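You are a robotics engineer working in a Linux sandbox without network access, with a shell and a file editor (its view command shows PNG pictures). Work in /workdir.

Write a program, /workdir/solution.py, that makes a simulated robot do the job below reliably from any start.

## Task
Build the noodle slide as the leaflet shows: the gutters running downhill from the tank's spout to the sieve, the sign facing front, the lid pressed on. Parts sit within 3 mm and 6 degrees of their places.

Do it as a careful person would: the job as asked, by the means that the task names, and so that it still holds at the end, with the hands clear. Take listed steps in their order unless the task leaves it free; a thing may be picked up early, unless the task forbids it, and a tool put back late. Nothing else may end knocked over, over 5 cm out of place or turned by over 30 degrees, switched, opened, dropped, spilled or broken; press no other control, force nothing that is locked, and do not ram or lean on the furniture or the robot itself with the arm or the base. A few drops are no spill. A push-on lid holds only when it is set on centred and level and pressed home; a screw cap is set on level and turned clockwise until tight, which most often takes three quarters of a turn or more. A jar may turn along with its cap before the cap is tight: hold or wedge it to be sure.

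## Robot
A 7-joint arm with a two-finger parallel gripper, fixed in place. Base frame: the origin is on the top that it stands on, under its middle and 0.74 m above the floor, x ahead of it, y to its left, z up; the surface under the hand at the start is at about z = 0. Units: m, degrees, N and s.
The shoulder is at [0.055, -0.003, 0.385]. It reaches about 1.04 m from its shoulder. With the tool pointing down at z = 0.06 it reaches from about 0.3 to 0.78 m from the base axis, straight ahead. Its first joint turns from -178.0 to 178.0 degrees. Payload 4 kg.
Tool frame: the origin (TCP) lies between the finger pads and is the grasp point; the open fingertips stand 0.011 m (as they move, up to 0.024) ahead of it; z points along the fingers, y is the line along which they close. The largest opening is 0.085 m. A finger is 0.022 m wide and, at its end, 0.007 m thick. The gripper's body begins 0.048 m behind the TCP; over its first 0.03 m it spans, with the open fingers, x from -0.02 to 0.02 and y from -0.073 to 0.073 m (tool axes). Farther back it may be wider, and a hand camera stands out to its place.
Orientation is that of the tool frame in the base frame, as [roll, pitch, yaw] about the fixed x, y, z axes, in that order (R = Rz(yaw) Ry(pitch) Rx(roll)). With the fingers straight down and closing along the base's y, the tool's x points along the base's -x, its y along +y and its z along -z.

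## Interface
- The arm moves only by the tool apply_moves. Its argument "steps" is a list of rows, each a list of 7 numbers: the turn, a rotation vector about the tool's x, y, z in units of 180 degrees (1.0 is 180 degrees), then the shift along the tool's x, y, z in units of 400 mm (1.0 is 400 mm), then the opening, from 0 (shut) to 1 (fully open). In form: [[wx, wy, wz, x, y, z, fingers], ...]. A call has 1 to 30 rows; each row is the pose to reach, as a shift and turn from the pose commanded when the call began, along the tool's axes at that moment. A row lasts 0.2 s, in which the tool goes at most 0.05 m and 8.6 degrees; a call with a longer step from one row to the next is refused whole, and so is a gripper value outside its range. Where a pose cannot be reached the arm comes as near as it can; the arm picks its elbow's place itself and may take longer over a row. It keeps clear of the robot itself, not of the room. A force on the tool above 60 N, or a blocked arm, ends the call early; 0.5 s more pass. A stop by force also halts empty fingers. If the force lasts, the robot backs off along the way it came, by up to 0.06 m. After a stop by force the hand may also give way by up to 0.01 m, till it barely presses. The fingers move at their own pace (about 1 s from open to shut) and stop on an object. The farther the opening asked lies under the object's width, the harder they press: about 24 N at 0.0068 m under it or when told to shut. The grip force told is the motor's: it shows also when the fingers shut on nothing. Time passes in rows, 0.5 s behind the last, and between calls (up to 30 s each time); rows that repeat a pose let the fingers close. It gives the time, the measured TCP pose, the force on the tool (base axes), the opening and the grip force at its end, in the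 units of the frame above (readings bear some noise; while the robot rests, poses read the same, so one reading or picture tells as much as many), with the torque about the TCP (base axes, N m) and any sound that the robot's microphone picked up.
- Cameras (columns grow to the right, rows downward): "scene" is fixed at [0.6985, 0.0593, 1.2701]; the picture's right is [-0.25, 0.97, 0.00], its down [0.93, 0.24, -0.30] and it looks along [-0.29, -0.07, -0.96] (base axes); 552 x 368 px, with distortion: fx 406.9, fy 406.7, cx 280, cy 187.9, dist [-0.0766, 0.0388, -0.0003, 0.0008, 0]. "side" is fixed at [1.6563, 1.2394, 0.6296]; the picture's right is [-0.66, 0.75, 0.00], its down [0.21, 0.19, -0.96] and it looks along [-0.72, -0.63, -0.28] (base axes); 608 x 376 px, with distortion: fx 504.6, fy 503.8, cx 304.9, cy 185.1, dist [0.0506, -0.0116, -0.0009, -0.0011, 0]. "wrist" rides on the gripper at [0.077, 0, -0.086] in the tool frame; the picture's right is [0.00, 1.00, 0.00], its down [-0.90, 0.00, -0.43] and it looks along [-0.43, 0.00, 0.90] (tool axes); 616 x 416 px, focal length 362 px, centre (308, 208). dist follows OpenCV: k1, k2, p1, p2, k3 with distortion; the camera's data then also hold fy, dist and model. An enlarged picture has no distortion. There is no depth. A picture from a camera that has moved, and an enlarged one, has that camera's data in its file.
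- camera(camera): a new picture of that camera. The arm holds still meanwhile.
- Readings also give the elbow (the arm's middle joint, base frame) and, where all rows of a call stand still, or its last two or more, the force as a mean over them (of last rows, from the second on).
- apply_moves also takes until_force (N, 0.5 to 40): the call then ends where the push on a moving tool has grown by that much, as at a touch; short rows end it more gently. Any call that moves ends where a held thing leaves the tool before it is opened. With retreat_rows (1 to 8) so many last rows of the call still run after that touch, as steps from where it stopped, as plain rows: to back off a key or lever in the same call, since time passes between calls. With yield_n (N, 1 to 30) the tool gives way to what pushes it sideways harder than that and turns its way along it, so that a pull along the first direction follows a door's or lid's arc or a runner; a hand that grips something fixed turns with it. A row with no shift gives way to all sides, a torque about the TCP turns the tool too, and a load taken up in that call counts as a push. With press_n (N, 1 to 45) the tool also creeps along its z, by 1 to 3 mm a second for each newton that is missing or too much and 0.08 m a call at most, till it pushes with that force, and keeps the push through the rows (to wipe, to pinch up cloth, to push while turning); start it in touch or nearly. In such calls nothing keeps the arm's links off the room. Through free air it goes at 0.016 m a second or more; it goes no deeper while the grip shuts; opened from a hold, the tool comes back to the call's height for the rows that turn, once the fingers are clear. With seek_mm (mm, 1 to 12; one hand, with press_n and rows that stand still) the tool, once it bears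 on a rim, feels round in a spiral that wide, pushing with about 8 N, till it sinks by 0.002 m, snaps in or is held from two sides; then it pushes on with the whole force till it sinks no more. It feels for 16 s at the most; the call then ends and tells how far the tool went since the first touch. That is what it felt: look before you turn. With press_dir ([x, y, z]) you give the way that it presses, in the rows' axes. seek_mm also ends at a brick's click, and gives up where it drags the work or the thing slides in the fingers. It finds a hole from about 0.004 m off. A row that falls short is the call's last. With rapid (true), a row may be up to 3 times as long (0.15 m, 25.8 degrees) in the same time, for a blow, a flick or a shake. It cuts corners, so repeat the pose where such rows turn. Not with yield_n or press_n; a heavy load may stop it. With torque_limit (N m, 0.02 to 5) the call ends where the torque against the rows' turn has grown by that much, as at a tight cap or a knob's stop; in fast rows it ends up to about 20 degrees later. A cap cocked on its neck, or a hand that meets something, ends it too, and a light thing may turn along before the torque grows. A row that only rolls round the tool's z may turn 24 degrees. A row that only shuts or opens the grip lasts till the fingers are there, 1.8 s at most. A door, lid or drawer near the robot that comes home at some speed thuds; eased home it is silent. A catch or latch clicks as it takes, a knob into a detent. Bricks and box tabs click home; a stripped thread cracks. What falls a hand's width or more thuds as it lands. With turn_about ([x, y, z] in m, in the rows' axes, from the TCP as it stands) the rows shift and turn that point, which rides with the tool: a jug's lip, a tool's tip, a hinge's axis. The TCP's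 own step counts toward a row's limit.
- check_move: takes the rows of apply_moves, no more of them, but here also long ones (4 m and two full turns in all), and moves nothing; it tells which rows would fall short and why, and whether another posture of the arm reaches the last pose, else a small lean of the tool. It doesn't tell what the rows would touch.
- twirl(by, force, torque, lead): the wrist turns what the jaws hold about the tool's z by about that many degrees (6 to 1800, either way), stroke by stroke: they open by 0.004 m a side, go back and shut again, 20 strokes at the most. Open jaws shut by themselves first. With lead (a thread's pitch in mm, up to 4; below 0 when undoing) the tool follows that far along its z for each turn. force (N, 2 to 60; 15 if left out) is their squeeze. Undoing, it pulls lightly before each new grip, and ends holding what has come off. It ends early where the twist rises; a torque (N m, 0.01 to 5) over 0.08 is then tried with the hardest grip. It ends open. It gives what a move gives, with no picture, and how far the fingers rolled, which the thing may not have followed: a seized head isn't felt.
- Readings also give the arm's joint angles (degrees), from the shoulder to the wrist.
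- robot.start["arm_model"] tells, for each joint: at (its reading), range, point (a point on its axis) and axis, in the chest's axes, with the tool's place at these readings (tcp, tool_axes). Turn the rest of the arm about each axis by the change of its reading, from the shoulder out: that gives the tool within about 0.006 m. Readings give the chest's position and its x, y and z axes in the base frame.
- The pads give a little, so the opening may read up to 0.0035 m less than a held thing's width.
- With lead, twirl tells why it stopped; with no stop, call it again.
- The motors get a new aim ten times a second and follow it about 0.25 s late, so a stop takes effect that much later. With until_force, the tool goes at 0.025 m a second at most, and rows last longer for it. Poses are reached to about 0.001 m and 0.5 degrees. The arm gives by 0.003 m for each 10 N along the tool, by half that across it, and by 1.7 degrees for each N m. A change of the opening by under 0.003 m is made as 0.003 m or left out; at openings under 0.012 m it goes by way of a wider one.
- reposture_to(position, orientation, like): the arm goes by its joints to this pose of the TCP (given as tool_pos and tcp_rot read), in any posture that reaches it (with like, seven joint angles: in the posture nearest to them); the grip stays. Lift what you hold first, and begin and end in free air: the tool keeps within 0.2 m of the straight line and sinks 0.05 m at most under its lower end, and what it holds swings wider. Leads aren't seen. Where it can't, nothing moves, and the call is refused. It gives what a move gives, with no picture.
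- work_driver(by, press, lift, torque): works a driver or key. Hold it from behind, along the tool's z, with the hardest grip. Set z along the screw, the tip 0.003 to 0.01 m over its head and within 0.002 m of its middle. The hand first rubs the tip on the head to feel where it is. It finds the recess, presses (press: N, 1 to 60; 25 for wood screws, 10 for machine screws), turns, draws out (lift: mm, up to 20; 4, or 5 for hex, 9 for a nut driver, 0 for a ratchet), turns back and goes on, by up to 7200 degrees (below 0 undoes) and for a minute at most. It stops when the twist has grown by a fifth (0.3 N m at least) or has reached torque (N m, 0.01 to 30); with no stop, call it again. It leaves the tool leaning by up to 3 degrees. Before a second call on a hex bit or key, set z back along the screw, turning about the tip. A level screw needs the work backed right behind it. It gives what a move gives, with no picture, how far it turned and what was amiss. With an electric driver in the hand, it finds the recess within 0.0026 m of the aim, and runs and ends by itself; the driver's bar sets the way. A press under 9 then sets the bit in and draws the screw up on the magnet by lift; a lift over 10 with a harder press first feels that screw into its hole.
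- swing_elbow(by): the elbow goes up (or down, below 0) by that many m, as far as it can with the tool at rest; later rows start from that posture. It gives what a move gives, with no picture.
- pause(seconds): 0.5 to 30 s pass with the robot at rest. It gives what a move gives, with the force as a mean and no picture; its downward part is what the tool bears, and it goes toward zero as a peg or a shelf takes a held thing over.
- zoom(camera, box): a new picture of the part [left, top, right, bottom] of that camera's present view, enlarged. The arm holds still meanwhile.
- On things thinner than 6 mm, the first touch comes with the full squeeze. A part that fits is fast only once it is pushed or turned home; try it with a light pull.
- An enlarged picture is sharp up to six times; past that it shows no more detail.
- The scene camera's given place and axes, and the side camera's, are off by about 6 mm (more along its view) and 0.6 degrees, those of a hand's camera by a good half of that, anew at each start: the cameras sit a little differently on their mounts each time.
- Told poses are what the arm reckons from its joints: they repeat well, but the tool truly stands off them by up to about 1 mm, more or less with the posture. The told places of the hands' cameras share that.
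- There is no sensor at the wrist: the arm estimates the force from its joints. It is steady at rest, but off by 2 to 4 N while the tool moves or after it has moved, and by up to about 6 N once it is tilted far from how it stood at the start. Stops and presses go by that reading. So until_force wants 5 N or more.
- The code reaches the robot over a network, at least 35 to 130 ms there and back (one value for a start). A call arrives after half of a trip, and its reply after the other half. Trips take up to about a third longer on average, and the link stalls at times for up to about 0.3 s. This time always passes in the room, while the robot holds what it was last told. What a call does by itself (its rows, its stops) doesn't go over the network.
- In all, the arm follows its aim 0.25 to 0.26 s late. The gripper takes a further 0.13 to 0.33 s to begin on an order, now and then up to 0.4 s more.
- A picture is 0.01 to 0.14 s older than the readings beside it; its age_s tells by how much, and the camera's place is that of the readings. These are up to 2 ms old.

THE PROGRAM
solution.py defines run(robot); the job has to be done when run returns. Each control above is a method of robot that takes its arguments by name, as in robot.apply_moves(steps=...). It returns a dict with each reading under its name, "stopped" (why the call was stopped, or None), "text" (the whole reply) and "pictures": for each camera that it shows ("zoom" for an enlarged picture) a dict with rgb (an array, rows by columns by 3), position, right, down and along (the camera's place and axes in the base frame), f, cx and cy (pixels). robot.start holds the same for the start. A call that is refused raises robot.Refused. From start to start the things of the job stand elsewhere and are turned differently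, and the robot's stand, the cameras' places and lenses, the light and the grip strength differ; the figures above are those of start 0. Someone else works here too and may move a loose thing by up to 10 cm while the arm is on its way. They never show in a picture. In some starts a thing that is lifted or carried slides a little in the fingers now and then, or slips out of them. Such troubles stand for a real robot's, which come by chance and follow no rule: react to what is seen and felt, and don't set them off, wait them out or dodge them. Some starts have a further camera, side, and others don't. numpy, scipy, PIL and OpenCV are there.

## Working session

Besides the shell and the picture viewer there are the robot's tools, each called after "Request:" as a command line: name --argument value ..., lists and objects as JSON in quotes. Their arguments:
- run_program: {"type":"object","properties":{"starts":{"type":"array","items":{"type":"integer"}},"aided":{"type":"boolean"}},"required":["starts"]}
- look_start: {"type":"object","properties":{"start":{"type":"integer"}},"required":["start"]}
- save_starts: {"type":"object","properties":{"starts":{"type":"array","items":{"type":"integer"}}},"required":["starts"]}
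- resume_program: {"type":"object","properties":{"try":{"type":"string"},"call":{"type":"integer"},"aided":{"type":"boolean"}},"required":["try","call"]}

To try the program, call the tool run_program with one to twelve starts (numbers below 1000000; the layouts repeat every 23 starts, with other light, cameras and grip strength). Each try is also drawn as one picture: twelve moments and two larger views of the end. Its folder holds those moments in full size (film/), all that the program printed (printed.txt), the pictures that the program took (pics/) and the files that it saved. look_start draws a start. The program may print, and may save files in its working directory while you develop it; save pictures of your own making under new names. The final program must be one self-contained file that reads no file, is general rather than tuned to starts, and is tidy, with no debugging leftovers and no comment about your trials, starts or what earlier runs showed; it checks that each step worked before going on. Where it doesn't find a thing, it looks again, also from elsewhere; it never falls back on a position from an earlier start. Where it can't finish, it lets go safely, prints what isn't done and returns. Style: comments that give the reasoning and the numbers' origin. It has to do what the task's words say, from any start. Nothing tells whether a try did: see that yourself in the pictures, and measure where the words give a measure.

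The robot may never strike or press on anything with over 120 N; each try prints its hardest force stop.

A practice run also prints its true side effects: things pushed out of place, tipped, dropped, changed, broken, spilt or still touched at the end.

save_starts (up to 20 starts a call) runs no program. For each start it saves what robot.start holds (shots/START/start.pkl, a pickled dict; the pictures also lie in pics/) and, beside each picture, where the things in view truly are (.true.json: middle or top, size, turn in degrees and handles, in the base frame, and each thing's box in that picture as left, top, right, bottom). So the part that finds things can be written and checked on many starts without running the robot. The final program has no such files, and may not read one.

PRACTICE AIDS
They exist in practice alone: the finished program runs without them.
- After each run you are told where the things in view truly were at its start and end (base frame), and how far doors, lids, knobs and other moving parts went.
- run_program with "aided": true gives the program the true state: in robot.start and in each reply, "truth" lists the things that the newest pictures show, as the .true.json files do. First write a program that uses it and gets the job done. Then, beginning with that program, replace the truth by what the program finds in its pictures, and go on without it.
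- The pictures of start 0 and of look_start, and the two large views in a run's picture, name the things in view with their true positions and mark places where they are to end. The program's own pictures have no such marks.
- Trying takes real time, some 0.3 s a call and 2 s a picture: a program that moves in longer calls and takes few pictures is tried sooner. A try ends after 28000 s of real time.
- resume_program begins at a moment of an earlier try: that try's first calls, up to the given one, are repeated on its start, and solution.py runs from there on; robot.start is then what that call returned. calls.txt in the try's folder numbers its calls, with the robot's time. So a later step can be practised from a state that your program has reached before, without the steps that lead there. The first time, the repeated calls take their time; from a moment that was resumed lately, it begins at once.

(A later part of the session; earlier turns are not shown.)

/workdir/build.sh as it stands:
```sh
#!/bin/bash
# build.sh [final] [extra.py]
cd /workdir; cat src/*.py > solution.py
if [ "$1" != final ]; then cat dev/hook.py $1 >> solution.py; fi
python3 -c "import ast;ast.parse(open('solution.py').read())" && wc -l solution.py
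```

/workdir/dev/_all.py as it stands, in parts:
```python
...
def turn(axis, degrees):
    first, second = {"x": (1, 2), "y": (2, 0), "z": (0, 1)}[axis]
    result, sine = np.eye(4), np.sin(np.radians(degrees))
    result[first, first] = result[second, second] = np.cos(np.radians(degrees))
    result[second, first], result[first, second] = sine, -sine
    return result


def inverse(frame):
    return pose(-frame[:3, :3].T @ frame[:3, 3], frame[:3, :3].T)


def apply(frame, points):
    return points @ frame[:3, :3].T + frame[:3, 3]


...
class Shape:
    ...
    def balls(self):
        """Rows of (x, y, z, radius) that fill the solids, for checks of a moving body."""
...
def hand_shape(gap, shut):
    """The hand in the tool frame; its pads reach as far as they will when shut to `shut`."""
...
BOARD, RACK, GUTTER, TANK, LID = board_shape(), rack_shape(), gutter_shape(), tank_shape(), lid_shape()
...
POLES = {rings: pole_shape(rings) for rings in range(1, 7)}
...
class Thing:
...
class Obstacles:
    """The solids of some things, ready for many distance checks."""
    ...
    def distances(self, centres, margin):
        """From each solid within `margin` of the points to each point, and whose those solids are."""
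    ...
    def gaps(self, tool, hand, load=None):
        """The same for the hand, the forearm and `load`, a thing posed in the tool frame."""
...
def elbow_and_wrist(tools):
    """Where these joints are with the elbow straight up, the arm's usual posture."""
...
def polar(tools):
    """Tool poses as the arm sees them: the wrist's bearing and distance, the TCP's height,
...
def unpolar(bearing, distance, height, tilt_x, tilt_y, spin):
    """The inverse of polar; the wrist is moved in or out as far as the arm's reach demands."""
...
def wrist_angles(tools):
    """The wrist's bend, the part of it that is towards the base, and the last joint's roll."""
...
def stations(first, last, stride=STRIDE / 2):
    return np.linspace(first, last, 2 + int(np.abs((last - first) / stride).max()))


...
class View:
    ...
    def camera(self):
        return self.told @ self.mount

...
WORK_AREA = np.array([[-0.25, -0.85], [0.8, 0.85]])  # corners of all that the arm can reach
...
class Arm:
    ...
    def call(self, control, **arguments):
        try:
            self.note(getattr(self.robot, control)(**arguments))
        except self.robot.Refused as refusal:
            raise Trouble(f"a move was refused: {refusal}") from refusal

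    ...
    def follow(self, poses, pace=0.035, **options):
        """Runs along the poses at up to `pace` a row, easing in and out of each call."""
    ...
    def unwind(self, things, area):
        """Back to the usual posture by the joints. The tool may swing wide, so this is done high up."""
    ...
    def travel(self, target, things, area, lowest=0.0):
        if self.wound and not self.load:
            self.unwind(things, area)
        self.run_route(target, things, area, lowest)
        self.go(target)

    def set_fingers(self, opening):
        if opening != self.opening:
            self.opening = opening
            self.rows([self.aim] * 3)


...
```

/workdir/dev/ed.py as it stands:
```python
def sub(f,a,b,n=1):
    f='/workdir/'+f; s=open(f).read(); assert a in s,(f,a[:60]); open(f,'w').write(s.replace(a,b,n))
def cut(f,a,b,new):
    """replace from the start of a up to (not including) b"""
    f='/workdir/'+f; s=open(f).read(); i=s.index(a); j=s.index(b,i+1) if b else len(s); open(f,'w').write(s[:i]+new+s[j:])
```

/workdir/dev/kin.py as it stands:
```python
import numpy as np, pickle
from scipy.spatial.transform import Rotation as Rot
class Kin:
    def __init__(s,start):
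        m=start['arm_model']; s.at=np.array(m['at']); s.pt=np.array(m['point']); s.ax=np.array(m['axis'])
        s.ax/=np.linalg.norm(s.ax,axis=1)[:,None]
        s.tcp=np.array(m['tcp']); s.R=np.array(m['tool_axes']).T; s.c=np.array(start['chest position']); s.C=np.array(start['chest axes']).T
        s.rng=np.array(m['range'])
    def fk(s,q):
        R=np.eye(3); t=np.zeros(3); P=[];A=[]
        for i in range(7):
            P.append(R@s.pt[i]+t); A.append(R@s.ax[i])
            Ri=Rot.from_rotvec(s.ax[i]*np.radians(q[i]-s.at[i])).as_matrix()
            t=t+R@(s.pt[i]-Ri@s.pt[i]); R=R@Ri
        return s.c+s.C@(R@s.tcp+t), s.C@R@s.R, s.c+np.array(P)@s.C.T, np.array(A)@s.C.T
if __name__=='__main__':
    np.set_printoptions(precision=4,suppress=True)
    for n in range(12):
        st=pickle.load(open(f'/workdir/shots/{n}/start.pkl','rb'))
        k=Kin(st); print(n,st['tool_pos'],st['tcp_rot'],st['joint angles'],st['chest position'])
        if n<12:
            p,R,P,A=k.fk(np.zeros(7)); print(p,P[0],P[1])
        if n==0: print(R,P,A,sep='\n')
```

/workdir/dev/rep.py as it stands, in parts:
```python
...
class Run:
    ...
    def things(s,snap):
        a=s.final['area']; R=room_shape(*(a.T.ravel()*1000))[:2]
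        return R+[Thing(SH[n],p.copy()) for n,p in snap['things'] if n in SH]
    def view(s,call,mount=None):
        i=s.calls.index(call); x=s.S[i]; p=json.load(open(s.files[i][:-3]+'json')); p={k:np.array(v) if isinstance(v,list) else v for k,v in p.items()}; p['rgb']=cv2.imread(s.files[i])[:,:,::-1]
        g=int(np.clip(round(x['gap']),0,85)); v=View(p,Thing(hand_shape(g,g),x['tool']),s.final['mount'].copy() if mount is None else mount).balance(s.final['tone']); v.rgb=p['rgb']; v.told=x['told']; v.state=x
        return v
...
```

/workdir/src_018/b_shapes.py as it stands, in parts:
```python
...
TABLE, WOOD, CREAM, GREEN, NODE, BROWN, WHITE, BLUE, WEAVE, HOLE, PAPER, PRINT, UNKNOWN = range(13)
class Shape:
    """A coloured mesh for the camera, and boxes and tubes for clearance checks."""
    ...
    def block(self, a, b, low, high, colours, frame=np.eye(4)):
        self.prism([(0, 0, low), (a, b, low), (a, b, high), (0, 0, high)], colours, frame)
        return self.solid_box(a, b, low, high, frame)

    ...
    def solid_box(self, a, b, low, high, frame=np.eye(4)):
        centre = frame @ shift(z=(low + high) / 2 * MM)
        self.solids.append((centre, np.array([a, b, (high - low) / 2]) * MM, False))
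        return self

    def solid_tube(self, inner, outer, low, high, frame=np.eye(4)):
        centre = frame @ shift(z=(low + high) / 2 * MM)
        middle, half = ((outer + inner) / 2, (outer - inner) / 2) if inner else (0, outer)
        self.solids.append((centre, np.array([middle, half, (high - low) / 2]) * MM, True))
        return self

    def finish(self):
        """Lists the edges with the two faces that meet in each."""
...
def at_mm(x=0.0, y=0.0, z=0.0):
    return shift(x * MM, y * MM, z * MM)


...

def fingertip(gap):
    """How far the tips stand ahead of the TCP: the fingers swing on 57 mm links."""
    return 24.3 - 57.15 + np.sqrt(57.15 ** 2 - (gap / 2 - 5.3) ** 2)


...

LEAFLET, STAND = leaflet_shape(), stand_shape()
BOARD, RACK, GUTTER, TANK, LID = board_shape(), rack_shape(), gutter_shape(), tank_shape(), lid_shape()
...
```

```bash
cd /workdir && python dev/odd.py 018_start5 | grep -v "board \[" | cut -c1-170 | head -90
```

```text
== 018_start5
 0 #30  NOTE stock done 0 missing [] cpu 19
 17 #411 PUT NOTE detour table [372.3 -490.0 13.1 | 71.1 -71.1 -68.1]
 17 #435 PUT NOTE detour rack [139.5 330.4 7.2 | 0.0 0.0 90.3]
 17 #452 PUT  rack q=0.00 [0.0 0.0 0.0 | 0.0 0.0 0.0] 
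 18 #507 PUT  stopped in row 14: the force on the tool heard: snap
 18 #507 PUT  feel True left [2.7 3.0 23.4 | 0.0 -0.6 0.3]
 18 #531 PUT NOTE search tank 1 merit -0.08 agree 0.23 [405.2 158.9 271.6 | 0.1 0.1 -93.3] 
 18 #531 PUT NOTE search tank 14 merit -0.05 agree 0.26 [404.2 159.0 275.8 | -1.5 -0.5 -92.5] 
 18 #531 PUT NOTE search tank 56 merit -1.00 agree 0.00 None 
 18 #531 PUT NOTE search tank 63 merit 0.14 agree 0.22 [400.4 167.4 364.9 | -61.6 166.6 -14.7] 
 18 #531 PUT NOTE search lid 1 merit 0.71 agree 0.74 [404.9 159.6 344.2 | 0.1 0.1 -95.3] 
 18 #537 PUT NOTE stock done 16 missing ['tank'] cpu 105
 19 #537 PUT !! TROUBLE in choose it isn't to be found
 19 #556 PUT NOTE search tank 1 merit 0.63 agree 0.64 [404.4 159.9 271.5 | 0.2 0.0 -92.4] 
 19 #570 PUT  6p q=0.67 [-0.0 0.6 -0.9 | -0.0 0.1 -7.4] T [ 0.7 0.4 -1. ] yaw -6.9 tilt 0
 19 #570 PUT NOTE stock done 15 missing [] cpu 114
 20 #574 PICK  6p q=0.82 [-0.1 0.5 0.5 | 0.6 -0.5 0.7] T [-0.5 -0.6 -0.4] yaw -6.2 tilt 0
 20 #577 PICK  6p q=0.82 [-0.8 -0.5 -0.5 | -0.4 0.6 -2.3] T [ 0.1 -0.2 -1. ] yaw -8.5 tilt 0
 20 #580 PICK  6p q=0.82 [0.2 -0.5 0.1 | -0.0 0.1 0.1] T [ 0.3 -0.1 -0.1] yaw -8.5 tilt 0
 20 #580 PUT !! TROUBLE in put the hand can't put it there as it holds it
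 20 #584 PUT  6p q=0.83 [0.3 -0.4 0.1 | -0.3 -0.2 -0.4] T [-0.4 0.9 -0.7] yaw -9.0 tilt 0
 20 #586 PUT  6p q=0.83 [0.0 0.1 0.0 | 0.0 -0.0 -0.1] T [-0.2 0.5 -0.3] yaw -9.2 tilt 0
 20 #588 PUT  feel True left [-0.0 0.4 23.3 | 0.1 -0.3 -0.1]
 20 #590 PUT  6p q=0.83 [-1.3 -1.2 0.5 | -0.4 0.5 0.1] T [-0.3 -0.4 -0.6] yaw -7.1 tilt 0
 20 #592 PUT  6p q=0.83 [-0.1 0.1 0.0 | 0.0 0.1 0.0] T [-0.4 0.3 -0.7] yaw -7.1 tilt 1
 20 #597 PUT  6p q=0.77 [-0.3 -0.1 -0.1 | 0.0 -0.0 -0.2] T [-0.3 0.5 -0.7] yaw -7.2 tilt 0
 20 #599 PUT NOTE wander 2
 20 #619 PUT NOTE search tank 1 merit -0.31 agree 0.08 [401.6 159.9 271.8 | 0.2 0.0 -88.8] 
 20 #619 PUT NOTE search tank 14 merit -0.12 agree 0.36 [-66.9 277.4 21.1 | -76.9 87.2 -111.3] 
 20 #619 PUT NOTE search tank 56 merit -1.00 agree 0.00 None 
 20 #619 PUT NOTE search tank 63 merit 0.53 agree 0.60 [199.3 270.1 267.8 | -0.7 0.4 -83.8] 
 20 #619 PUT NOTE search lid 1 merit -0.34 agree 0.06 [404.7 154.7 344.6 | 0.2 0.1 -104.2] 
 20 #619 PUT NOTE search lid 6 merit 0.14 agree 0.17 [589.4 448.5 58.6 | 76.7 -107.8 -48.5] 
 20 #619 PUT NOTE search lid 24 merit 0.18 agree 0.21 [585.8 417.7 64.1 | 131.2 -52.3 -73.0] 
 20 #619 PUT NOTE search lid 27 merit -1.00 agree 0.00 None 
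 20 #627 PUT  tank q=0.35 [0.2 -0.2 -0.1 | -0.9 -0.2 0.3] 
 20 #627 PUT NOTE stock done 15 missing ['tank', 'lid'] cpu 144
 21 #628 PICK !! TROUBLE in travel the arm doesn't get there
 21 #630 PICK !! TROUBLE in go stopped in row 6: the held thing left the tool; the commanded pose is now the measured one
 21 #652 PICK NOTE search tank 1 merit -1.00 agree 0.00 None 
 21 #652 PICK NOTE search tank 14 merit -1.00 agree 0.00 None 
 21 #652 PICK NOTE search tank 56 merit -1.00 agree 0.00 None 
 21 #652 PICK NOTE search tank 63 merit 0.73 agree 0.68 [198.7 270.6 271.9 | -4.1 -0.6 -167.1] 
 21 #652 PICK NOTE search lid 1 merit -1.00 agree 0.00 None 
 21 #652 PICK NOTE search lid 6 merit -1.00 agree 0.00 None 
 21 #652 PICK NOTE search lid 24 merit 0.53 agree 0.82 [189.9 -57.5 54.9 | 88.3 83.8 51.7] 
 21 #658 PICK  tank q=0.33 [1.5 0.2 -1.2 | 0.2 -2.1 75.6] 
 21 #666 PICK  lid q=0.16 [0.4 1.9 0.9 | 3.4 4.0 -0.6] 
 21 #666 PICK NOTE stock done 15 missing ['tank', 'lid'] cpu 161
 22 #669 PICK  6p q=0.18 [0.2 2.7 -0.0 | 0.0 -0.0 -9.6] T [ 22.2 -14.8 -0.6] yaw -10.6 tilt 13
 22 #669 PICK !! TROUBLE in pick it isn't where it was
 22 #690 PICK NOTE search 6p 1 merit 0.02 agree 0.16 [172.8 294.4 0.0 | -0.0 -0.0 -15.2] T [-5.2 2.4 -6.5] yaw -16.2 tilt 14
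 22 #690 PICK NOTE search 6p 4 merit 0.62 agree 0.62 [201.1 269.3 7.1 | -8.7 -10.6 -9.6] T [-0.2 -0.1 -3.3] yaw -9.9 tilt 14
 22 #690 PICK NOTE search tank 1 merit -1.00 agree 0.00 None 
 22 #690 PICK NOTE search tank 14 merit -1.00 agree 0.00 None 
 22 #690 PICK NOTE search tank 56 merit 0.30 agree 0.79 [231.5 22.5 55.9 | 73.1 -100.4 45.5] 
 22 #690 PICK NOTE search lid 1 merit -1.00 agree 0.00 None 
 22 #690 PICK NOTE search lid 6 merit -1.00 agree 0.00 None 
 22 #690 PICK NOTE search lid 24 merit 0.07 agree 0.08 [245.9 -56.7 55.3 | 112.1 59.7 -38.7] 
 22 #690 PICK NOTE search lid 27 merit 0.31 agree 0.35 [143.5 324.6 334.6 | 116.6 -69.0 9.9] 
 22 #698 PICK  6p q=0.62 [0.1 0.5 3.5 | -7.2 6.9 40.5] T [0. 0.7 0.1] yaw 31.3 tilt 14
 22 #707 PICK  tank q=0.27 [1.9 -0.4 4.9 | 2.7 -0.3 -1.4] 
 22 #715 PICK  lid q=0.19 [-0.1 0.5 0.8 | 1.1 -0.9 0.5] 
 22 #715 PICK NOTE stock done 15 missing ['tank', 'lid'] cpu 181
 23 #719 PICK !! TROUBLE in go stopped in row 3: the force on the tool passed its limit at 63 N (the readings are from after the stop); the commanded pose is now th
 23 #721 PICK !! TROUBLE in go stopped in row 4: the held thing left the tool; the commanded pose is now the measured one
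 23 #743 PICK NOTE search tank 1 merit -1.00 agree 0.00 None 
 23 #743 PICK NOTE search tank 14 merit -0.22 agree 0.19 [43.5 289.9 136.1 | 165.7 11.7 -12.1] 
 23 #743 PICK NOTE search tank 56 merit -0.24 agree 0.16 [32.1 287.3 121.6 | 122.2 -112.9 10.9] 
 23 #743 PICK NOTE search tank 63 merit 0.19 agree 0.32 [137.1 330.4 362.7 | 155.1 70.6 11.6] 
 23 #743 PICK NOTE search lid 1 merit -1.00 agree 0.00 None 
 23 #743 PICK NOTE search lid 6 merit 0.23 agree 0.25 [609.2 408.4 1.3 | 98.8 -108.7 -35.1] 
 23 #743 PICK NOTE search lid 24 merit 0.23 agree 0.37 [599.5 408.5 6.7 | 56.1 -101.5 -36.7] 
 23 #743 PICK NOTE search lid 27 merit 0.43 agree 0.29 [154.5 308.4 339.5 | 28.9 -160.6 -43.4] 
 23 #743 PICK NOTE stock done 15 missing ['tank', 'lid'] cpu 197
 24 #747 PICK  6p q=0.19 [-1.1 4.8 -0.3 | 2.2 -0.9 -5.6] T [20. -0.5 3.4] yaw 24.6 tilt 22
 24 #747 PICK !! TROUBLE in pick it isn't where it was
 24 #751 PICK   heard: thud stops so far: 1, the hardest at 63 N
 24 #768 PICK NOTE search 6p 1 merit -0.17 agree 0.13 [-44.5 389.4 -0.0 | -0.0 0.0 45.3] T [-77.5 255.4 122.5] yaw -33.7 tilt 90
 24 #768 PICK NOTE search 6p 4 merit -0.35 agree 0.04 [389.5 166.2 3.3 | -0.2 6.0 -92.8] T [365.7 23.2 125.2] yaw 8.0 tilt 90
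 24 #768 PICK NOTE search 6p 16 merit 0.50 agree 0.34 [-21.8 371.4 90.4 | -27.8 11.1 -88.3] T [ 2.6 262. 197.9] yaw 13.2 tilt 90
 24 #768 PICK NOTE search 6p 18 merit -0.03 agree 0.16 [10.8 329.5 75.1 | 56.5 -110.6 -86.0] T [-125.7 278.1 23.3] yaw -26.8 tilt 90
 24 #768 PICK NOTE search tank 1 merit 0.35 agree 0.26 [-60.0 376.6 0.0 | 0.0 -0.0 -138.7] 
 24 #768 PICK NOTE search tank 14 merit 0.92 agree 0.70 [-53.6 325.0 29.5 | -34.2 -90.6 -74.0] 
 24 #768 PICK NOTE search lid 1 merit 0.14 agree 0.46 [-90.1 388.5 -0.0 | -0.0 0.0 0.8] 
 24 #768 PICK NOTE search lid 6 merit -0.06 agree 0.12 [587.3 -417.0 62.4 | 86.0 -145.0 -17.4] 
 24 #768 PICK NOTE search lid 24 merit -0.16 agree 0.20 [-85.7 419.6 37.2 | 118.7 66.9 8.7] 
 24 #768 PICK NOTE search lid 27 merit 0.22 agree 0.15 [565.9 -387.9 259.8 | 128.4 -91.1 -6.4] 
 24 #775 PICK  tank q=0.80 [-0.6 1.1 -0.8 | 32.5 -82.7 -2.5] 
```

```bash
cd /workdir && awk '/^STEP sign/,/#467 /' runs/018_start4/log.txt | grep -v "^   at\|camera\|board \[" | cut -c1-190 | head -90
```

```text
STEP sign in its hole cpu 68
NOTE detour table [437.4 520.0 19.9 | -127.3 0.0 127.3]
 PICK sign [91.6 421.2 19.9 | -118.6 16.8 118.6] opening 29 polar [ 103.86    0.48    0.04    0.01    0.01 -120.01]
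  #401 t=747.8 n=3  [0.2841, -0.2479, 0.4113] F [-0.9, 0.2, -1.3] gap 0.0287 q [   7    5   60  102   -5   75 -115]  
  #402 t=752.5 n=20  [0.4369, 0.2452, 0.2528] F [0.0, -0.8, 0.8] gap 0.0287 q [  50   30   24  100  -15   54 -107]  
  #403 t=757.0 n=20  [-0.0546, 0.4638, 0.1132] F [-0.5, -1.0, 0.6] gap 0.0287 q [ 107   45    5  100   -6   35 -115]  
  #404 t=758.4 n=4  [-0.0541, 0.4638, 0.1134] F [-0.6, -1.2, 0.6] gap 0.0287 q [ 107   45    4  100   -6   35 -115]  
   refine sign q=0.86 [-0.3 -0.9 0.0 | 0.0 0.0 -0.4] 
  #406 t=760.5 n=4  [-0.0541, 0.4638, 0.1133] F [-0.6, -1.2, 0.7] gap 0.0287 q [ 107   45    4  100   -6   35 -115]  
  #407 t=764.6 n=18 {'until_force': 8} [-0.0541, 0.4645, 0.0386] F [-0.3, -0.3, 1.8] gap 0.0287 q [ 106   54    4  100   -7   26 -114]  
   feel False left [0.3 0.8 0.3 | -0.1 0.0 -0.2]
   refine sign q=0.83 [0.3 0.3 0.3 | 0.0 0.0 0.1] 
  #409 t=766.9 n=3  [-0.0541, 0.4645, 0.0387] F [-0.3, -0.4, 1.9] gap 0.0119 q [ 106   54    4  100   -7   26 -114]  
  #410 t=768.7 n=6  [-0.0547, 0.4643, 0.0685] F [-0.4, 0.0, -0.8] gap 0.0119 q [ 106   50    4  100   -7   30 -114]  
   refine sign q=0.84 [0.3 -1.2 1.6 | -0.2 -0.4 -0.5] 
 PUT sign on table 1
  #412 t=770.3 n=4  [-0.0541, 0.4642, 0.0959] F [-0.7, -0.4, 0.0] gap 0.0119 q [ 107   47    5  100   -7   33 -114]  
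  #413 t=774.3 n=16  [0.2851, 0.5192, 0.0958] F [-2.0, -1.3, 1.1] gap 0.0119 q [ 64  55  -4  80   4  45 -69]  
  #414 t=775.6 n=4  [0.2846, 0.5198, 0.0655] F [-0.6, -0.1, 1.8] gap 0.0119 q [ 64  58  -4  80   4  42 -69]  
  #415 t=777.0 n=4  [0.2844, 0.5199, 0.0662] F [-0.8, -0.2, 1.3] gap 0.0119 q [ 64  58  -4  80   4  42 -69]  
   refine sign q=0.87 [0.6 -0.0 1.5 | -0.0 -0.3 0.0] 
  #417 t=778.5 n=4  [0.2846, 0.52, 0.0434] F [-1.1, -0.4, 1.2] gap 0.0119 q [ 64  61  -4  79   4  41 -69]  
   refine sign q=0.90 [0.5 0.0 1.0 | 0.0 -0.2 0.1] 
  #419 t=780.1 n=4  [0.2839, 0.5203, 0.0433] F [-1.2, -0.4, 1.0] gap 0.0119 q [ 64  60  -4  79   4  41 -69]  
  #420 t=782.1 n=12 {'until_force': 8} [0.2834, 0.5212, 0.039] F [-1.0, -0.2, 2.9] gap 0.0119 q [ 65  61  -3  79   4  40 -69] stopped in row 7: the force on the tool  
   feel True left [-0.5 1.1 14.1 | -0.1 -0.5 -0.1]
  #421 t=783.7 n=3  [0.2834, 0.5196, 0.0384] F [-0.7, 0.0, 1.6] gap 0.0188 q [ 64  61  -4  80   4  40 -69]  
  #422 t=786.2 n=9  [0.2848, 0.5201, 0.1144] F [-1.1, -1.3, 0.1] gap 0.0188 q [ 64  53  -4  80   3  47 -68]  
 PICK sign [437.4 520.0 19.9 | -127.3 0.0 127.3] opening 29 polar [ 76.8    0.53   0.04 -29.21  -6.85 -76.8 ]
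  #423 t=787.9 n=3  [0.2847, 0.5197, 0.1135] F [-1.1, -1.5, -0.3] gap 0.0287 q [ 64  53  -4  80   3  47 -68]  
  #424 t=789.9 n=7  [0.2994, 0.5207, 0.1035] F [-1.2, 0.2, -0.3] gap 0.0287 q [ 94  56  23  90  19  33 -97]  
  #425 t=791.3 n=4  [0.2992, 0.5202, 0.1032] F [-0.9, 0.7, -0.7] gap 0.0287 q [ 94  56  24  90  19  33 -97]  
   refine sign q=0.85 [-0.9 0.2 0.0 | 0.1 0.2 -0.0] 
  #427 t=793.2 n=4  [0.2988, 0.5199, 0.1029] F [-0.9, 0.7, -0.6] gap 0.0287 q [ 94  56  24  90  19  33 -97]  
  #428 t=797.2 n=17 {'until_force': 8} [0.3357, 0.5204, 0.0392] F [-0.7, -0.5, 0.8] gap 0.0287 q [ 90  64  24  87  18  26 -97]  
   feel False left [-0.2 0.3 0.4 | 0.1 0.1 -0.0]
   refine sign q=0.80 [-1.0 -0.3 0.7 | 0.8 1.0 -0.3] 
  #430 t=799.2 n=3  [0.3355, 0.5203, 0.0391] F [-0.7, -0.5, 1.0] gap 0.0119 q [ 90  64  24  87  18  26 -97]  
  #431 t=801.0 n=6  [0.3357, 0.5198, 0.0689] F [-1.5, -0.1, -0.2] gap 0.0119 q [ 90  61  24  88  19  28 -96]  
   refine sign q=0.80 [-0.1 -0.1 0.2 | -0.3 -0.1 -0.0] 
   refine sign q=0.80 [-0.0 -0.0 0.1 | -0.2 0.0 0.0] 
 PUT sign on board 1
NOTE wander 3
  #433 t=809.5 n=15  [0.4305, 0.2582, 0.2158] F [-0.8, -0.4, -0.1] gap 0.0119 q [ 65  46  23  87  12  68 -81]  
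  #434 t=813.1 n=15  [0.3679, 0.0099, 0.3977] F [0.9, 0.3, 1.7] gap 0.0119 q [ 40  41  34  83  13 110 -67]  
  #435 t=817.5 n=19  [0.3373, -0.1502, 0.1538] F [-1.5, -0.6, 1.7] gap 0.0119 q [-40  62  19  90 -34  92  -1]  
  #436 t=818.9 n=4  [0.336, -0.1504, 0.1541] F [-1.2, -0.5, 1.6] gap 0.0119 q [-40  62  19  90 -34  92  -1]  
   refine sign q=0.92 [-0.0 0.0 0.1 | 0.1 0.1 -0.4] 
  #438 t=820.6 n=4  [0.3358, -0.1493, 0.1319] F [-1.4, -1.1, 2.8] gap 0.0119 q [-40  65  18  88 -34  91  -1]  
  #439 t=822.0 n=4  [0.3358, -0.1493, 0.1321] F [-1.4, -1.1, 2.7] gap 0.0119 q [-40  65  18  88 -34  91  -1]  
  #440 t=823.4 n=4  [0.3362, -0.1502, 0.1322] F [-1.3, -0.6, 2.4] gap 0.0119 q [-41  65  18  89 -34  91   0]  
   refine sign q=0.88 [0.1 0.2 0.2 | 0.2 -0.1 0.1] 
  #442 t=825.1 n=4  [0.3361, -0.15, 0.132] F [-1.2, -0.7, 2.1] gap 0.0119 q [-40  65  19  89 -34  90  -1]  
  #443 t=828.8 n=19 {'until_force': 14} [0.3367, -0.1503, 0.1122] F [-0.8, 0.1, 3.5] gap 0.0119 q [-40  67  19  88 -35  90   0] stopped in row 16: the force on the tool 
   feel True left [0.7 -0.9 13.3 | -0.1 0.1 -0.2]
  #444 t=830.2 n=3  [0.3365, -0.1489, 0.1123] F [-0.7, -0.7, 2.7] gap 0.0188 q [-40  67  19  88 -35  89   0]  
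  #445 t=832.6 n=9  [0.3488, -0.2125, 0.1512] F [-1.0, 0.3, 2.1] gap 0.0188 q [-44  67  20  76 -33 101  -4]  
   refine sign q=0.92 [-0.1 0.2 -0.6 | 0.0 0.0 -0.0] 
STEP lid pressed on the tank cpu 78
 PICK lid [498.9 451.9 -0.0 | 0.0 -0.0 2.8] opening 36 polar [45.83  0.63  0.04  0.   -0.01  1.98]
  #447 t=834.7 n=3  [0.349, -0.2124, 0.1509] F [-0.8, 0.2, 2.2] gap 0.0357 q [-44  67  20  76 -32 101  -4]  
  #448 t=838.4 n=15  [0.6205, 0.0629, 0.1474] F [-1.4, -0.5, 1.3] gap 0.0357 q [  4  69  12  42 -21  95  -4]  
  #449 t=842.0 n=15  [0.4986, 0.4523, 0.145] F [-1.4, -0.7, 1.0] gap 0.0357 q [49 58  7 62 -7 61  6]  
  #450 t=843.4 n=4  [0.4986, 0.452, 0.1147] F [-1.2, -1.0, 0.9] gap 0.0357 q [49 60  7 62 -7 58  6]  
  #451 t=844.8 n=4  [0.4986, 0.452, 0.115] F [-1.6, -1.3, 0.8] gap 0.0357 q [49 60  7 63 -7 58  6]  
   refine lid q=0.82 [-0.5 0.5 -0.1 | 0.0 -0.0 -3.7] 
  #453 t=846.4 n=4  [0.4986, 0.452, 0.1149] F [-1.6, -1.3, 0.8] gap 0.0357 q [49 60  7 63 -7 58  6]  
  #454 t=850.6 n=18 {'until_force': 8} [0.4986, 0.4526, 0.0391] F [-1.9, 0.0, 2.0] gap 0.0357 q [48 67  6 63 -7 51  6]  
   feel False left [0.1 0.3 -0.0 | -0.0 0.0 -0.2]
   refine lid q=0.87 [0.1 0.0 -0.1 | 0.1 -0.1 -2.7] 
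  #456 t=852.6 n=3  [0.4986, 0.4528, 0.0392] F [-1.7, 0.1, 2.4] gap 0.0177 q [48 67  6 63 -7 51  6]  
  #457 t=854.4 n=6  [0.4986, 0.453, 0.0694] F [-1.4, 0.5, -0.1] gap 0.0177 q [49 64  6 63 -7 53  6]  
   refine lid q=0.89 [0.2 0.4 0.2 | 1.0 -0.1 -0.9] 
 PUT lid on tank 1
  #459 t=859.0 n=16  [0.4983, 0.451, 0.3988] F [-1.1, 0.7, -0.6] gap 0.0177 q [48 49  8 32 -6 99  4]  
  #460 t=863.0 n=17  [0.4565, 0.0847, 0.4051] F [-1.2, 0.5, 0.7] gap 0.0177 q [26 14 19 91 -4 76  5]  
  #461 t=867.0 n=17  [0.2847, -0.2472, 0.4173] F [-0.4, 0.4, 0.9] gap 0.0177 q [ -6   5  45 101  -3  77   3]  
  #462 t=868.4 n=4  [0.2845, -0.2473, 0.4181] F [-0.6, 0.7, 0.6] gap 0.0177 q [ -6   5  45 101  -3  77   2]  
   refine lid q=0.77 [-0.1 0.1 0.1 | 0.0 0.5 0.1] 
   refine lid q=0.77 [-0.0 -0.0 0.0 | -0.1 0.1 0.1] 
   refine tank q=0.14 [1.3 0.2 0.0 | -0.0 -0.0 0.3] 
  #464 t=871.6 n=4  [0.2859, -0.2471, 0.3957] F [-1.3, 1.6, 1.3] gap 0.0177 q [ -7   5  45 104  -4  72   4]  
   refine lid q=0.74 [-0.1 -0.1 0.1 | -0.0 0.3 1.0] 
   refine lid q=0.75 [-0.0 -0.0 0.0 | -0.1 0.1 1.3] 
   refine tank q=0.14 [-0.8 1.1 0.0 | -0.0 -0.0 -0.1] 
  #466 t=874.6 n=4  [0.2858, -0.2472, 0.3953] F [-1.0, 0.9, 1.0] gap 0.0177 q [ -7   6  45 104  -4  72   4]  
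  #467 t=876.6 n=15 {'until_force': 8} [0.2863, -0.2479, 0.3927] F [-1.0, 0.6, 2.1] gap 0.0177 q [ -7   6  45 105  -4  72   4] stopped in row 6: the force on the tool  
```

View /workdir/runs/018_start4/film.png

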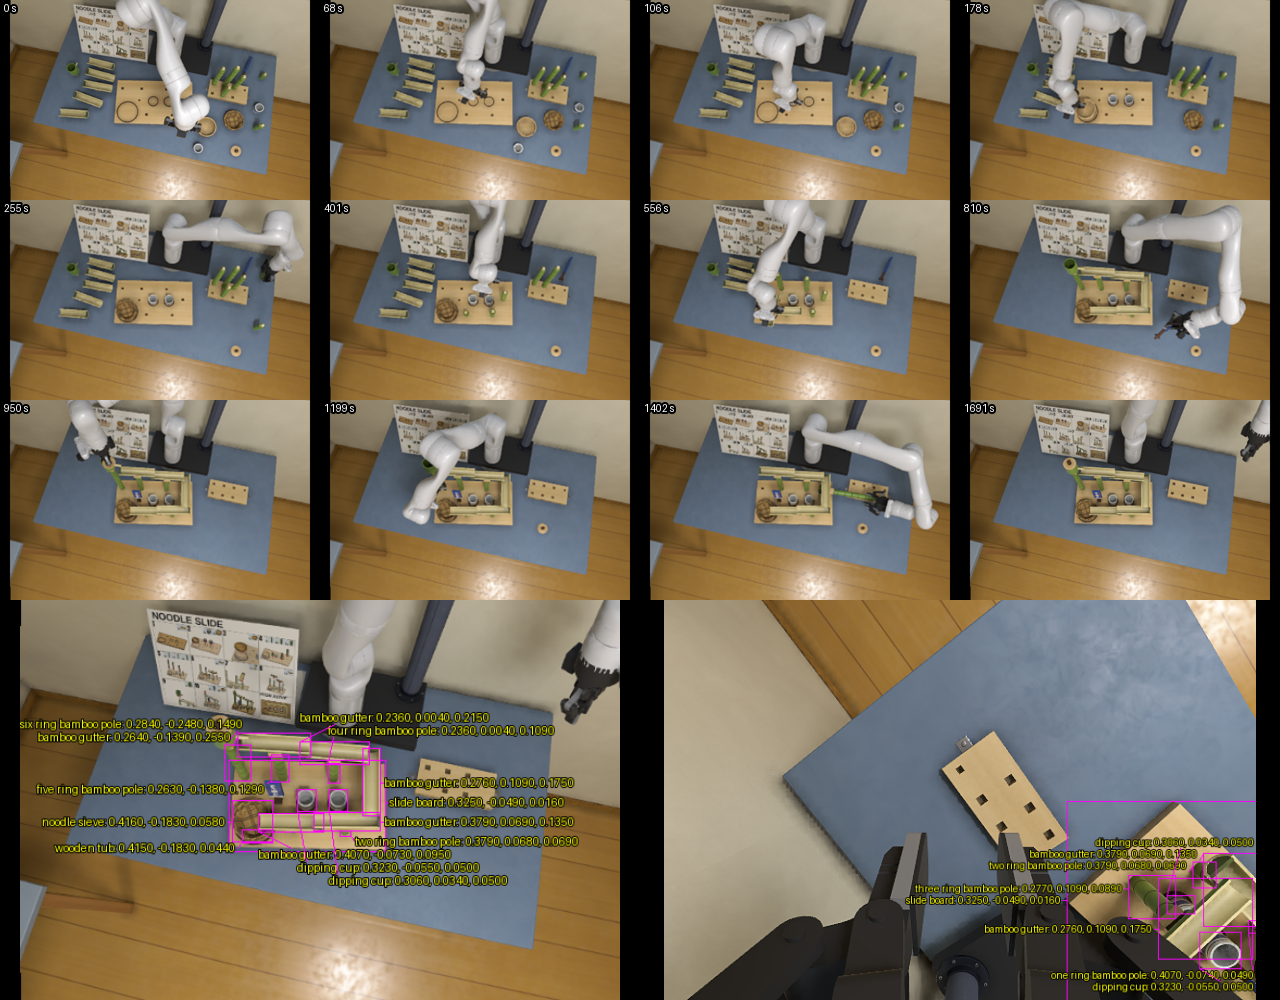

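```bash
cd /workdir && export OMP_NUM_THREADS=1 && awk '/^STEP tank/,/^STEP sign/' runs/018_start4/log.txt | grep -v "^   at\|camera\|board \[" | cut -c1-190 | tail -14; python dev/rep.py a 018_start4 400 437 446 463
```

```text
  #891 t=1666.4 n=13  [0.3215, -0.394, 0.509] F [-0.9, -0.4, -0.6] gap 0.0264 q [-54   8  -3  82   8  71 -36]  
  #892 t=1667.8 n=4  [0.3213, -0.3937, 0.5089] F [-0.9, -0.3, -0.5] gap 0.0264 q [-54   8  -3  83   8  71 -36]  
  #893 t=1669.2 n=4  [0.3212, -0.3938, 0.5099] F [-1.0, -0.5, -0.8] gap 0.0264 q [-54   8  -3  82   8  71 -36]  
  #895 t=1671.9 n=10  [0.3875, -0.2512, 0.4994] F [-1.7, -2.6, 0.4] gap 0.0264 q [-49   8 -12  81   0  83   1]  
  #896 t=1673.3 n=4  [0.3881, -0.2513, 0.5007] F [-2.2, -2.0, -0.4] gap 0.0264 q [-49   8 -12  81   0  83   0]  
  #898 t=1676.5 n=10  [0.3656, -0.0001, 0.5103] F [-1.2, -1.5, -1.0] gap 0.0264 q [-20 -16 -13 104  -6  72   8]  
  #899 t=1677.9 n=4  [0.3659, -0.0005, 0.5104] F [-1.3, -1.6, -1.2] gap 0.0264 q [-20 -16 -12 104  -6  72   8]  
  #901 t=1681.0 n=12  [0.3849, 0.1143, 0.4401] F [-1.1, -1.1, 1.1] gap 0.0264 q [ -2   8 -29  92   8  83  30]  
  #902 t=1682.4 n=4  [0.3849, 0.1143, 0.44] F [-1.4, -0.9, 0.8] gap 0.0264 q [ -2   9 -29  92   8  84  30]  
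  #904 t=1685.1 n=10  [0.3952, 0.3089, 0.52] F [-1.4, -0.9, 0.9] gap 0.0264 q [ 22  11 -30  76  12  80 -38]  
  #905 t=1686.5 n=4  [0.3948, 0.3086, 0.5206] F [-1.7, -0.7, 1.0] gap 0.0264 q [ 22  11 -30  77  12  80 -38]  
  #907 t=1689.2 n=10  [0.1714, 0.4465, 0.5203] F [-1.4, -1.8, 0.9] gap 0.0264 q [ 44  13 -44  76  15  80 -34]  
  #908 t=1690.5 n=4  [0.1717, 0.4463, 0.5203] F [-1.3, -1.9, 0.8] gap 0.0264 q [ 44  13 -44  76  15  80 -34]  
NOTE stock done 18 missing [] cpu 253
```

View /workdir/view/a.png

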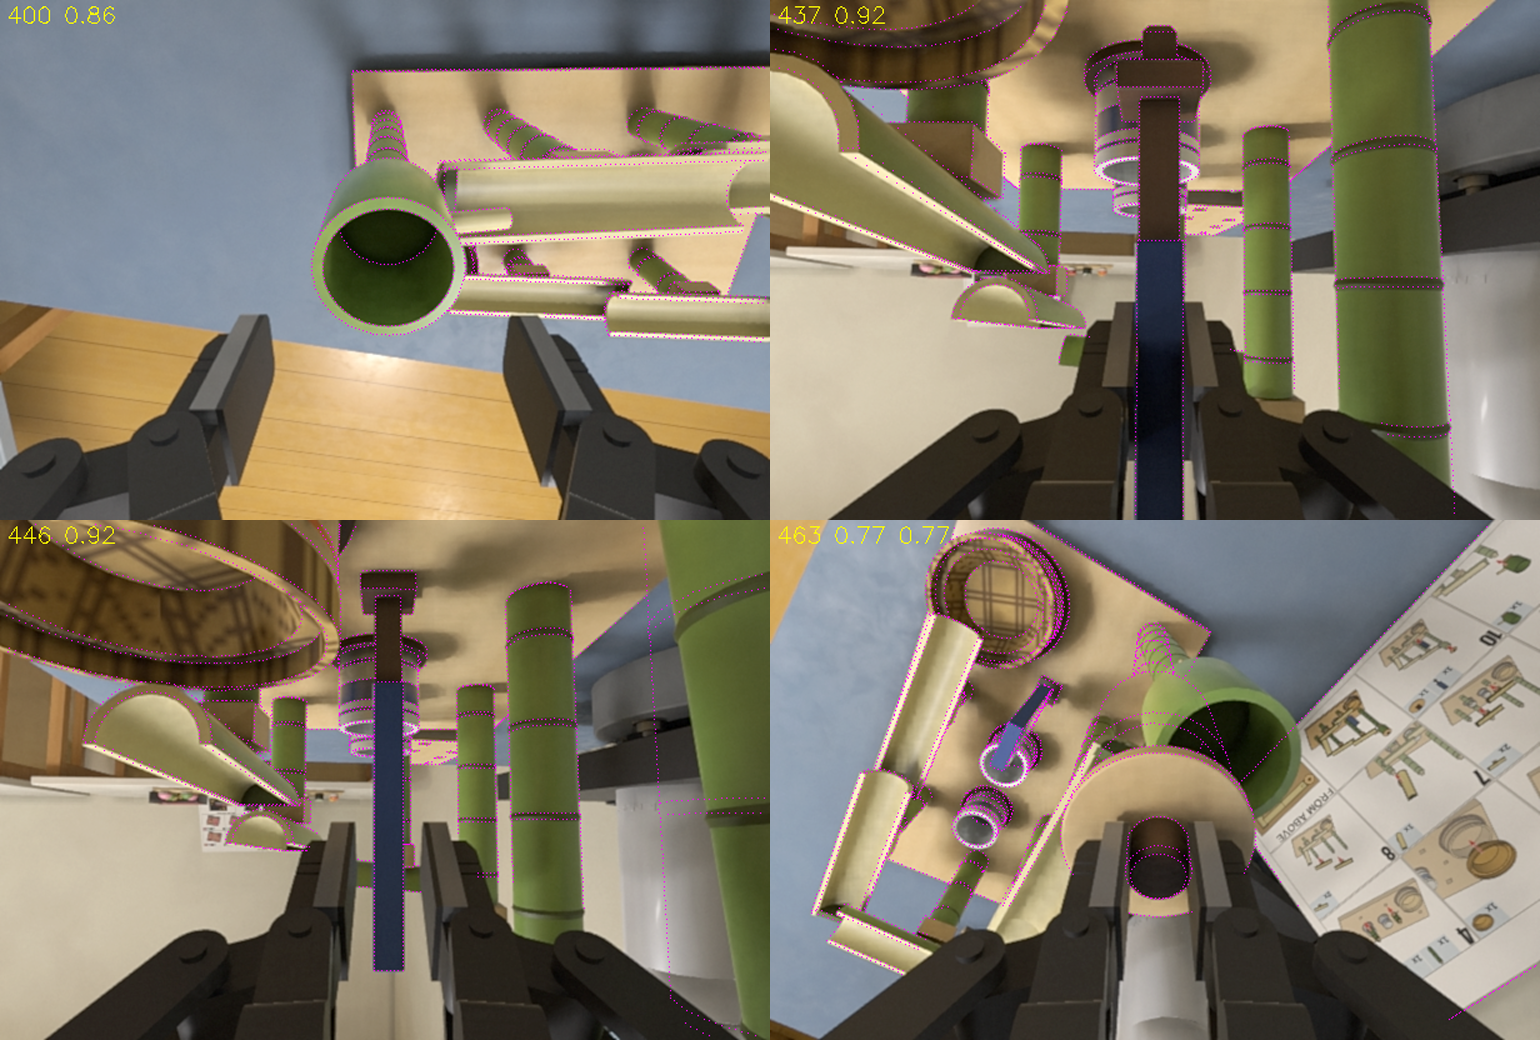

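```bash
cd /workdir/dev && export OMP_NUM_THREADS=1 && python - <<'E'
from rep import *
from kin import Kin
r=Run('018_start4')
for c in (437,441,446):
    v=r.view(c); W=r.things(v.state['before']); tool=v.state['tool']; g=round(v.state['gap'])
    for t in W:
        if t.shape in (POLES[6],TANK):
            O=Obstacles([t]); h=hand_shape(g,g); d=O.distances(apply(tool,h.balls[:,:3]),.2)[0].min(0)-h.balls[:,3]; k=d.argmin()
            top=apply(inverse(tool),apply(t.pose,np.linspace([0,0,0],[0,0,t.shape.height],8)))
            print(c,t.shape.name,'gap',round(d[k]*1e3,1),'ball',h.balls[k]*1e3,'forearm',O.gaps(tool,h))
            if c==441: print((top*1e3).round())
E
cat t_hand.py | head -40
```

```text
437 6-ring pole gap 19.8 ball [ 10.  27. -80.  10.] forearm [0.0198]
437 tank gap 32.9 ball [   0.    0. -188.   48.] forearm [0.03]
441 6-ring pole gap 20.4 ball [ 10.  27. -80.  10.] forearm [0.0204]
[[ 147.   72.  -11.]
 [ 113.   72.  -31.]
 [  80.   71.  -51.]
 [  46.   71.  -72.]
 [  12.   71.  -92.]
 [ -22.   70. -112.]
 [ -55.   70. -132.]
 [ -89.   70. -152.]]
441 tank gap 42.3 ball [   0.    0. -188.   48.] forearm [0.03]
[[ -76.   70. -144.]
 [ -86.   70. -150.]
 [ -96.   70. -156.]
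 [-105.   70. -162.]
 [-115.   69. -168.]
 [-125.   69. -174.]
 [-135.   69. -180.]
 [-145.   69. -186.]]
446 6-ring pole gap 17.8 ball [-11.      29.5    -32.8545   9.    ] forearm [0.0178]
446 tank gap 44.6 ball [ -49.   11. -101.   10.] forearm [0.03]
from rep import *
import types,collections
def cases(runs):
    for name in runs:
        r=Run(name)
        for call in r.calls[9:-1]:
            x=r.S[r.calls.index(call)]
            if not x['load'] or not x['fits']: continue
            v,W,shown=world_at(r,call); yield name,call,v,W,shown[0]
def tip_error(th,ref):
    d=inverse(ref)@th.pose; return np.linalg.norm(d[:3,3])*1e3, np.degrees(np.arccos(min(d[2,2],1)))
if __name__=='__main__':
    rng=np.random.default_rng(0); R=collections.defaultdict(list); t0=time.time(); n=0
    for i,(name,call,v,W,th) in enumerate(cases(sys.argv[2:])):
        if i%int(sys.argv[1]): continue
        job=Job.__new__(Job); job.things=W; tool=v.hand.pose; job.look=lambda:v
        job.held=th; fit([th],[v],W,HELD,NARROW,tool[:3,:3]); ref=th.pose; q0=agreement(th,[v],W)[0]
        for kind in range(3):
            drop,pitch=[(0,0),(rng.uniform(2,16),rng.normal()*1.5),(rng.uniform(0,4),rng.uniform(-10,10))][kind]
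            prior=raised(tool@turn('y',pitch)@inverse(tool)@ref,drop*MM)
            job.arm=types.SimpleNamespace(tool=tool,load=Thing(th.shape,inverse(tool)@prior))
            try: job.check_load()
            except Trouble: pass
            e,a=tip_error(th,ref); q=agreement(th,[v],W)[0]; n+=1
            R[th.shape.name].append((q0,e>1.5 or a>1.2))
            if e>1.5 or a>1.2: print(name,call,th.shape.name,f'slide {drop:.0f} {pitch:.0f} err {e:.1f} {a:.1f} q {q:.2f} ref {q0:.2f}')
    for k,x in R.items(): x=np.array(x); print(k,len(x),'bad',int(x[:,1].sum()),'q min/mean %.2f %.2f'%(x[:,0].min(),x[:,0].mean()),end='; ')
    print('\ntime',(time.time()-t0)/n)
```

```bash
cd /workdir && cat > /tmp/e4.py <<'E'
import sys; sys.path.insert(0,'/workdir/dev')
from ed import *
f='src/b_shapes.py'
cut(f,'def fingertip','LEAFLET, STAND =','''def finger_swing(gap):
    """The angle from the tool's z (radians) of the 57 mm links on which the fingers swing."""
    return np.arcsin((gap / 2 - 5.3) / 57.15)


def fingertip(gap):
    """How far the tips stand ahead of the TCP."""
    return 24.3 - 57.15 * (1 - np.cos(finger_swing(gap)))


@functools.cache
def hand_shape(gap, shut):
    """The hand in the tool frame; its pads reach as far as they will when shut to `shut`."""
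    shape, tip, half = Shape("hand"), fingertip(gap), gap / 2
    # The outer links fold like elbows, so the hand stays over 120 mm wide when it is shut.
    crank = 0.58 - finger_swing(gap)
    joints = np.array([(30.6, -83.5), (30.6 + 32 * np.cos(crank), -83.5 + 32 * np.sin(crank)),
                       (half + 25, tip - 51)])
    for side in (np.eye(4), turn("z", 180)):
        shape.block(11, 3.75, tip - 37, fingertip(shut), UNKNOWN, side @ at_mm(y=half + 3.75))
        shape.block(8, 3, tip - 37, tip - 6, UNKNOWN, side @ at_mm(y=half + 8))
        shape.block(14, 9, tip - 54, tip - 34, UNKNOWN, side @ at_mm(y=half + 9))
        shape.block(20, 9, -60, tip - 48, UNKNOWN, side @ at_mm(y=half + 20))
        for start, along in zip(joints, np.diff(joints, axis=0)):
            frame = side @ at_mm(0, *start) @ turn("x", -np.degrees(np.arctan2(*along)))
            shape.block(14, 7, -7, np.hypot(*along) + 7, UNKNOWN, frame)
    shape.block(20, max(half + 20, 38), -90, min(tip - 52, -48), UNKNOWN)
    shape.solid_tube(0, 41, -145, -78).solid_tube(0, 48, -330, -140)
    shape.solid_box(25, 23, -113, -77, at_mm(x=78))  # the camera
    shape.solid_box(48, 49, -166, -124, at_mm(x=48)).solid_box(12, 21, -123, -79, at_mm(x=-47))
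    return shape.finish()


''')
E
python /tmp/e4.py; cat > dev/x_elbow.py <<'E'

def _run(robot):
    arm=Arm(robot); things=[Thing(STAND)]
    def tell(tag):
        r=robot.pause(seconds=.5); e=np.array(r['elbow'])-elbow_and_wrist(arm.tool)[0]
        print(tag,np.round(r['joint angles']).astype(int),'off',e.round(2),'model',wrist_angles(arm.tool).round())
    def to(*n):
        arm.follow([unpolar(*row) for row in stations(polar(arm.aim),np.array(n,float))]); tell(str(n))
    def swing():
        arm.call('swing_elbow',by=.3); tell('  swing')
    def shot(n):
        for cam in ('side','scene'):
            try: robot.camera(camera=cam)
            except robot.Refused: pass
    to(-50,.42,.45,0,0,-100); swing()
    to(-30,.45,.45,0,0,0); swing()
    to(-30,.45,.45,45,0,0); swing()
    to(-30,.47,.43,45,0,0); to(0,.47,.43,45,0,0); swing()
    to(-30,.47,.43,45,0,0); swing()
    to(-30,.47,.43,70,0,0); swing()
    to(-30,.47,.43,70,0,90); swing()
    to(-30,.47,.43,70,0,-90); swing()
    to(-30,.47,.43,0,0,160); swing()
    to(-30,.47,.40,0,0,160); to(-10,.47,.40,0,0,160); swing()
    to(-10,.47,.40,0,30,160); swing()
    to(-10,.47,.40,0,0,0)
    arm.wound=True; arm.unwind(things,WORK_AREA); tell('unwound')
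    arm.set_fingers(0); arm.travel(unpolar(20,.5,.42,0,0,-70),things,WORK_AREA); robot.camera(camera='wrist')
    for cam in ('side',):
        p=robot.camera(camera=cam)['pictures'][cam]; d=arm.tool[:3,3]+[0,0,.1]-p['position']; u=p['cx']+p['f']*d@p['right']/(d@p['along']); v=p['cy']+p['f']*d@p['down']/(d@p['along'])
        robot.zoom(camera=cam,box=[int(u-70),int(max(v-55,0)),int(u+70),int(max(v-55,0)+110)])
    _pk.dump(arm.tool,open('tool.pkl','wb'))
E
./build.sh dev/x_elbow.py
```

```text
1953 solution.py
```

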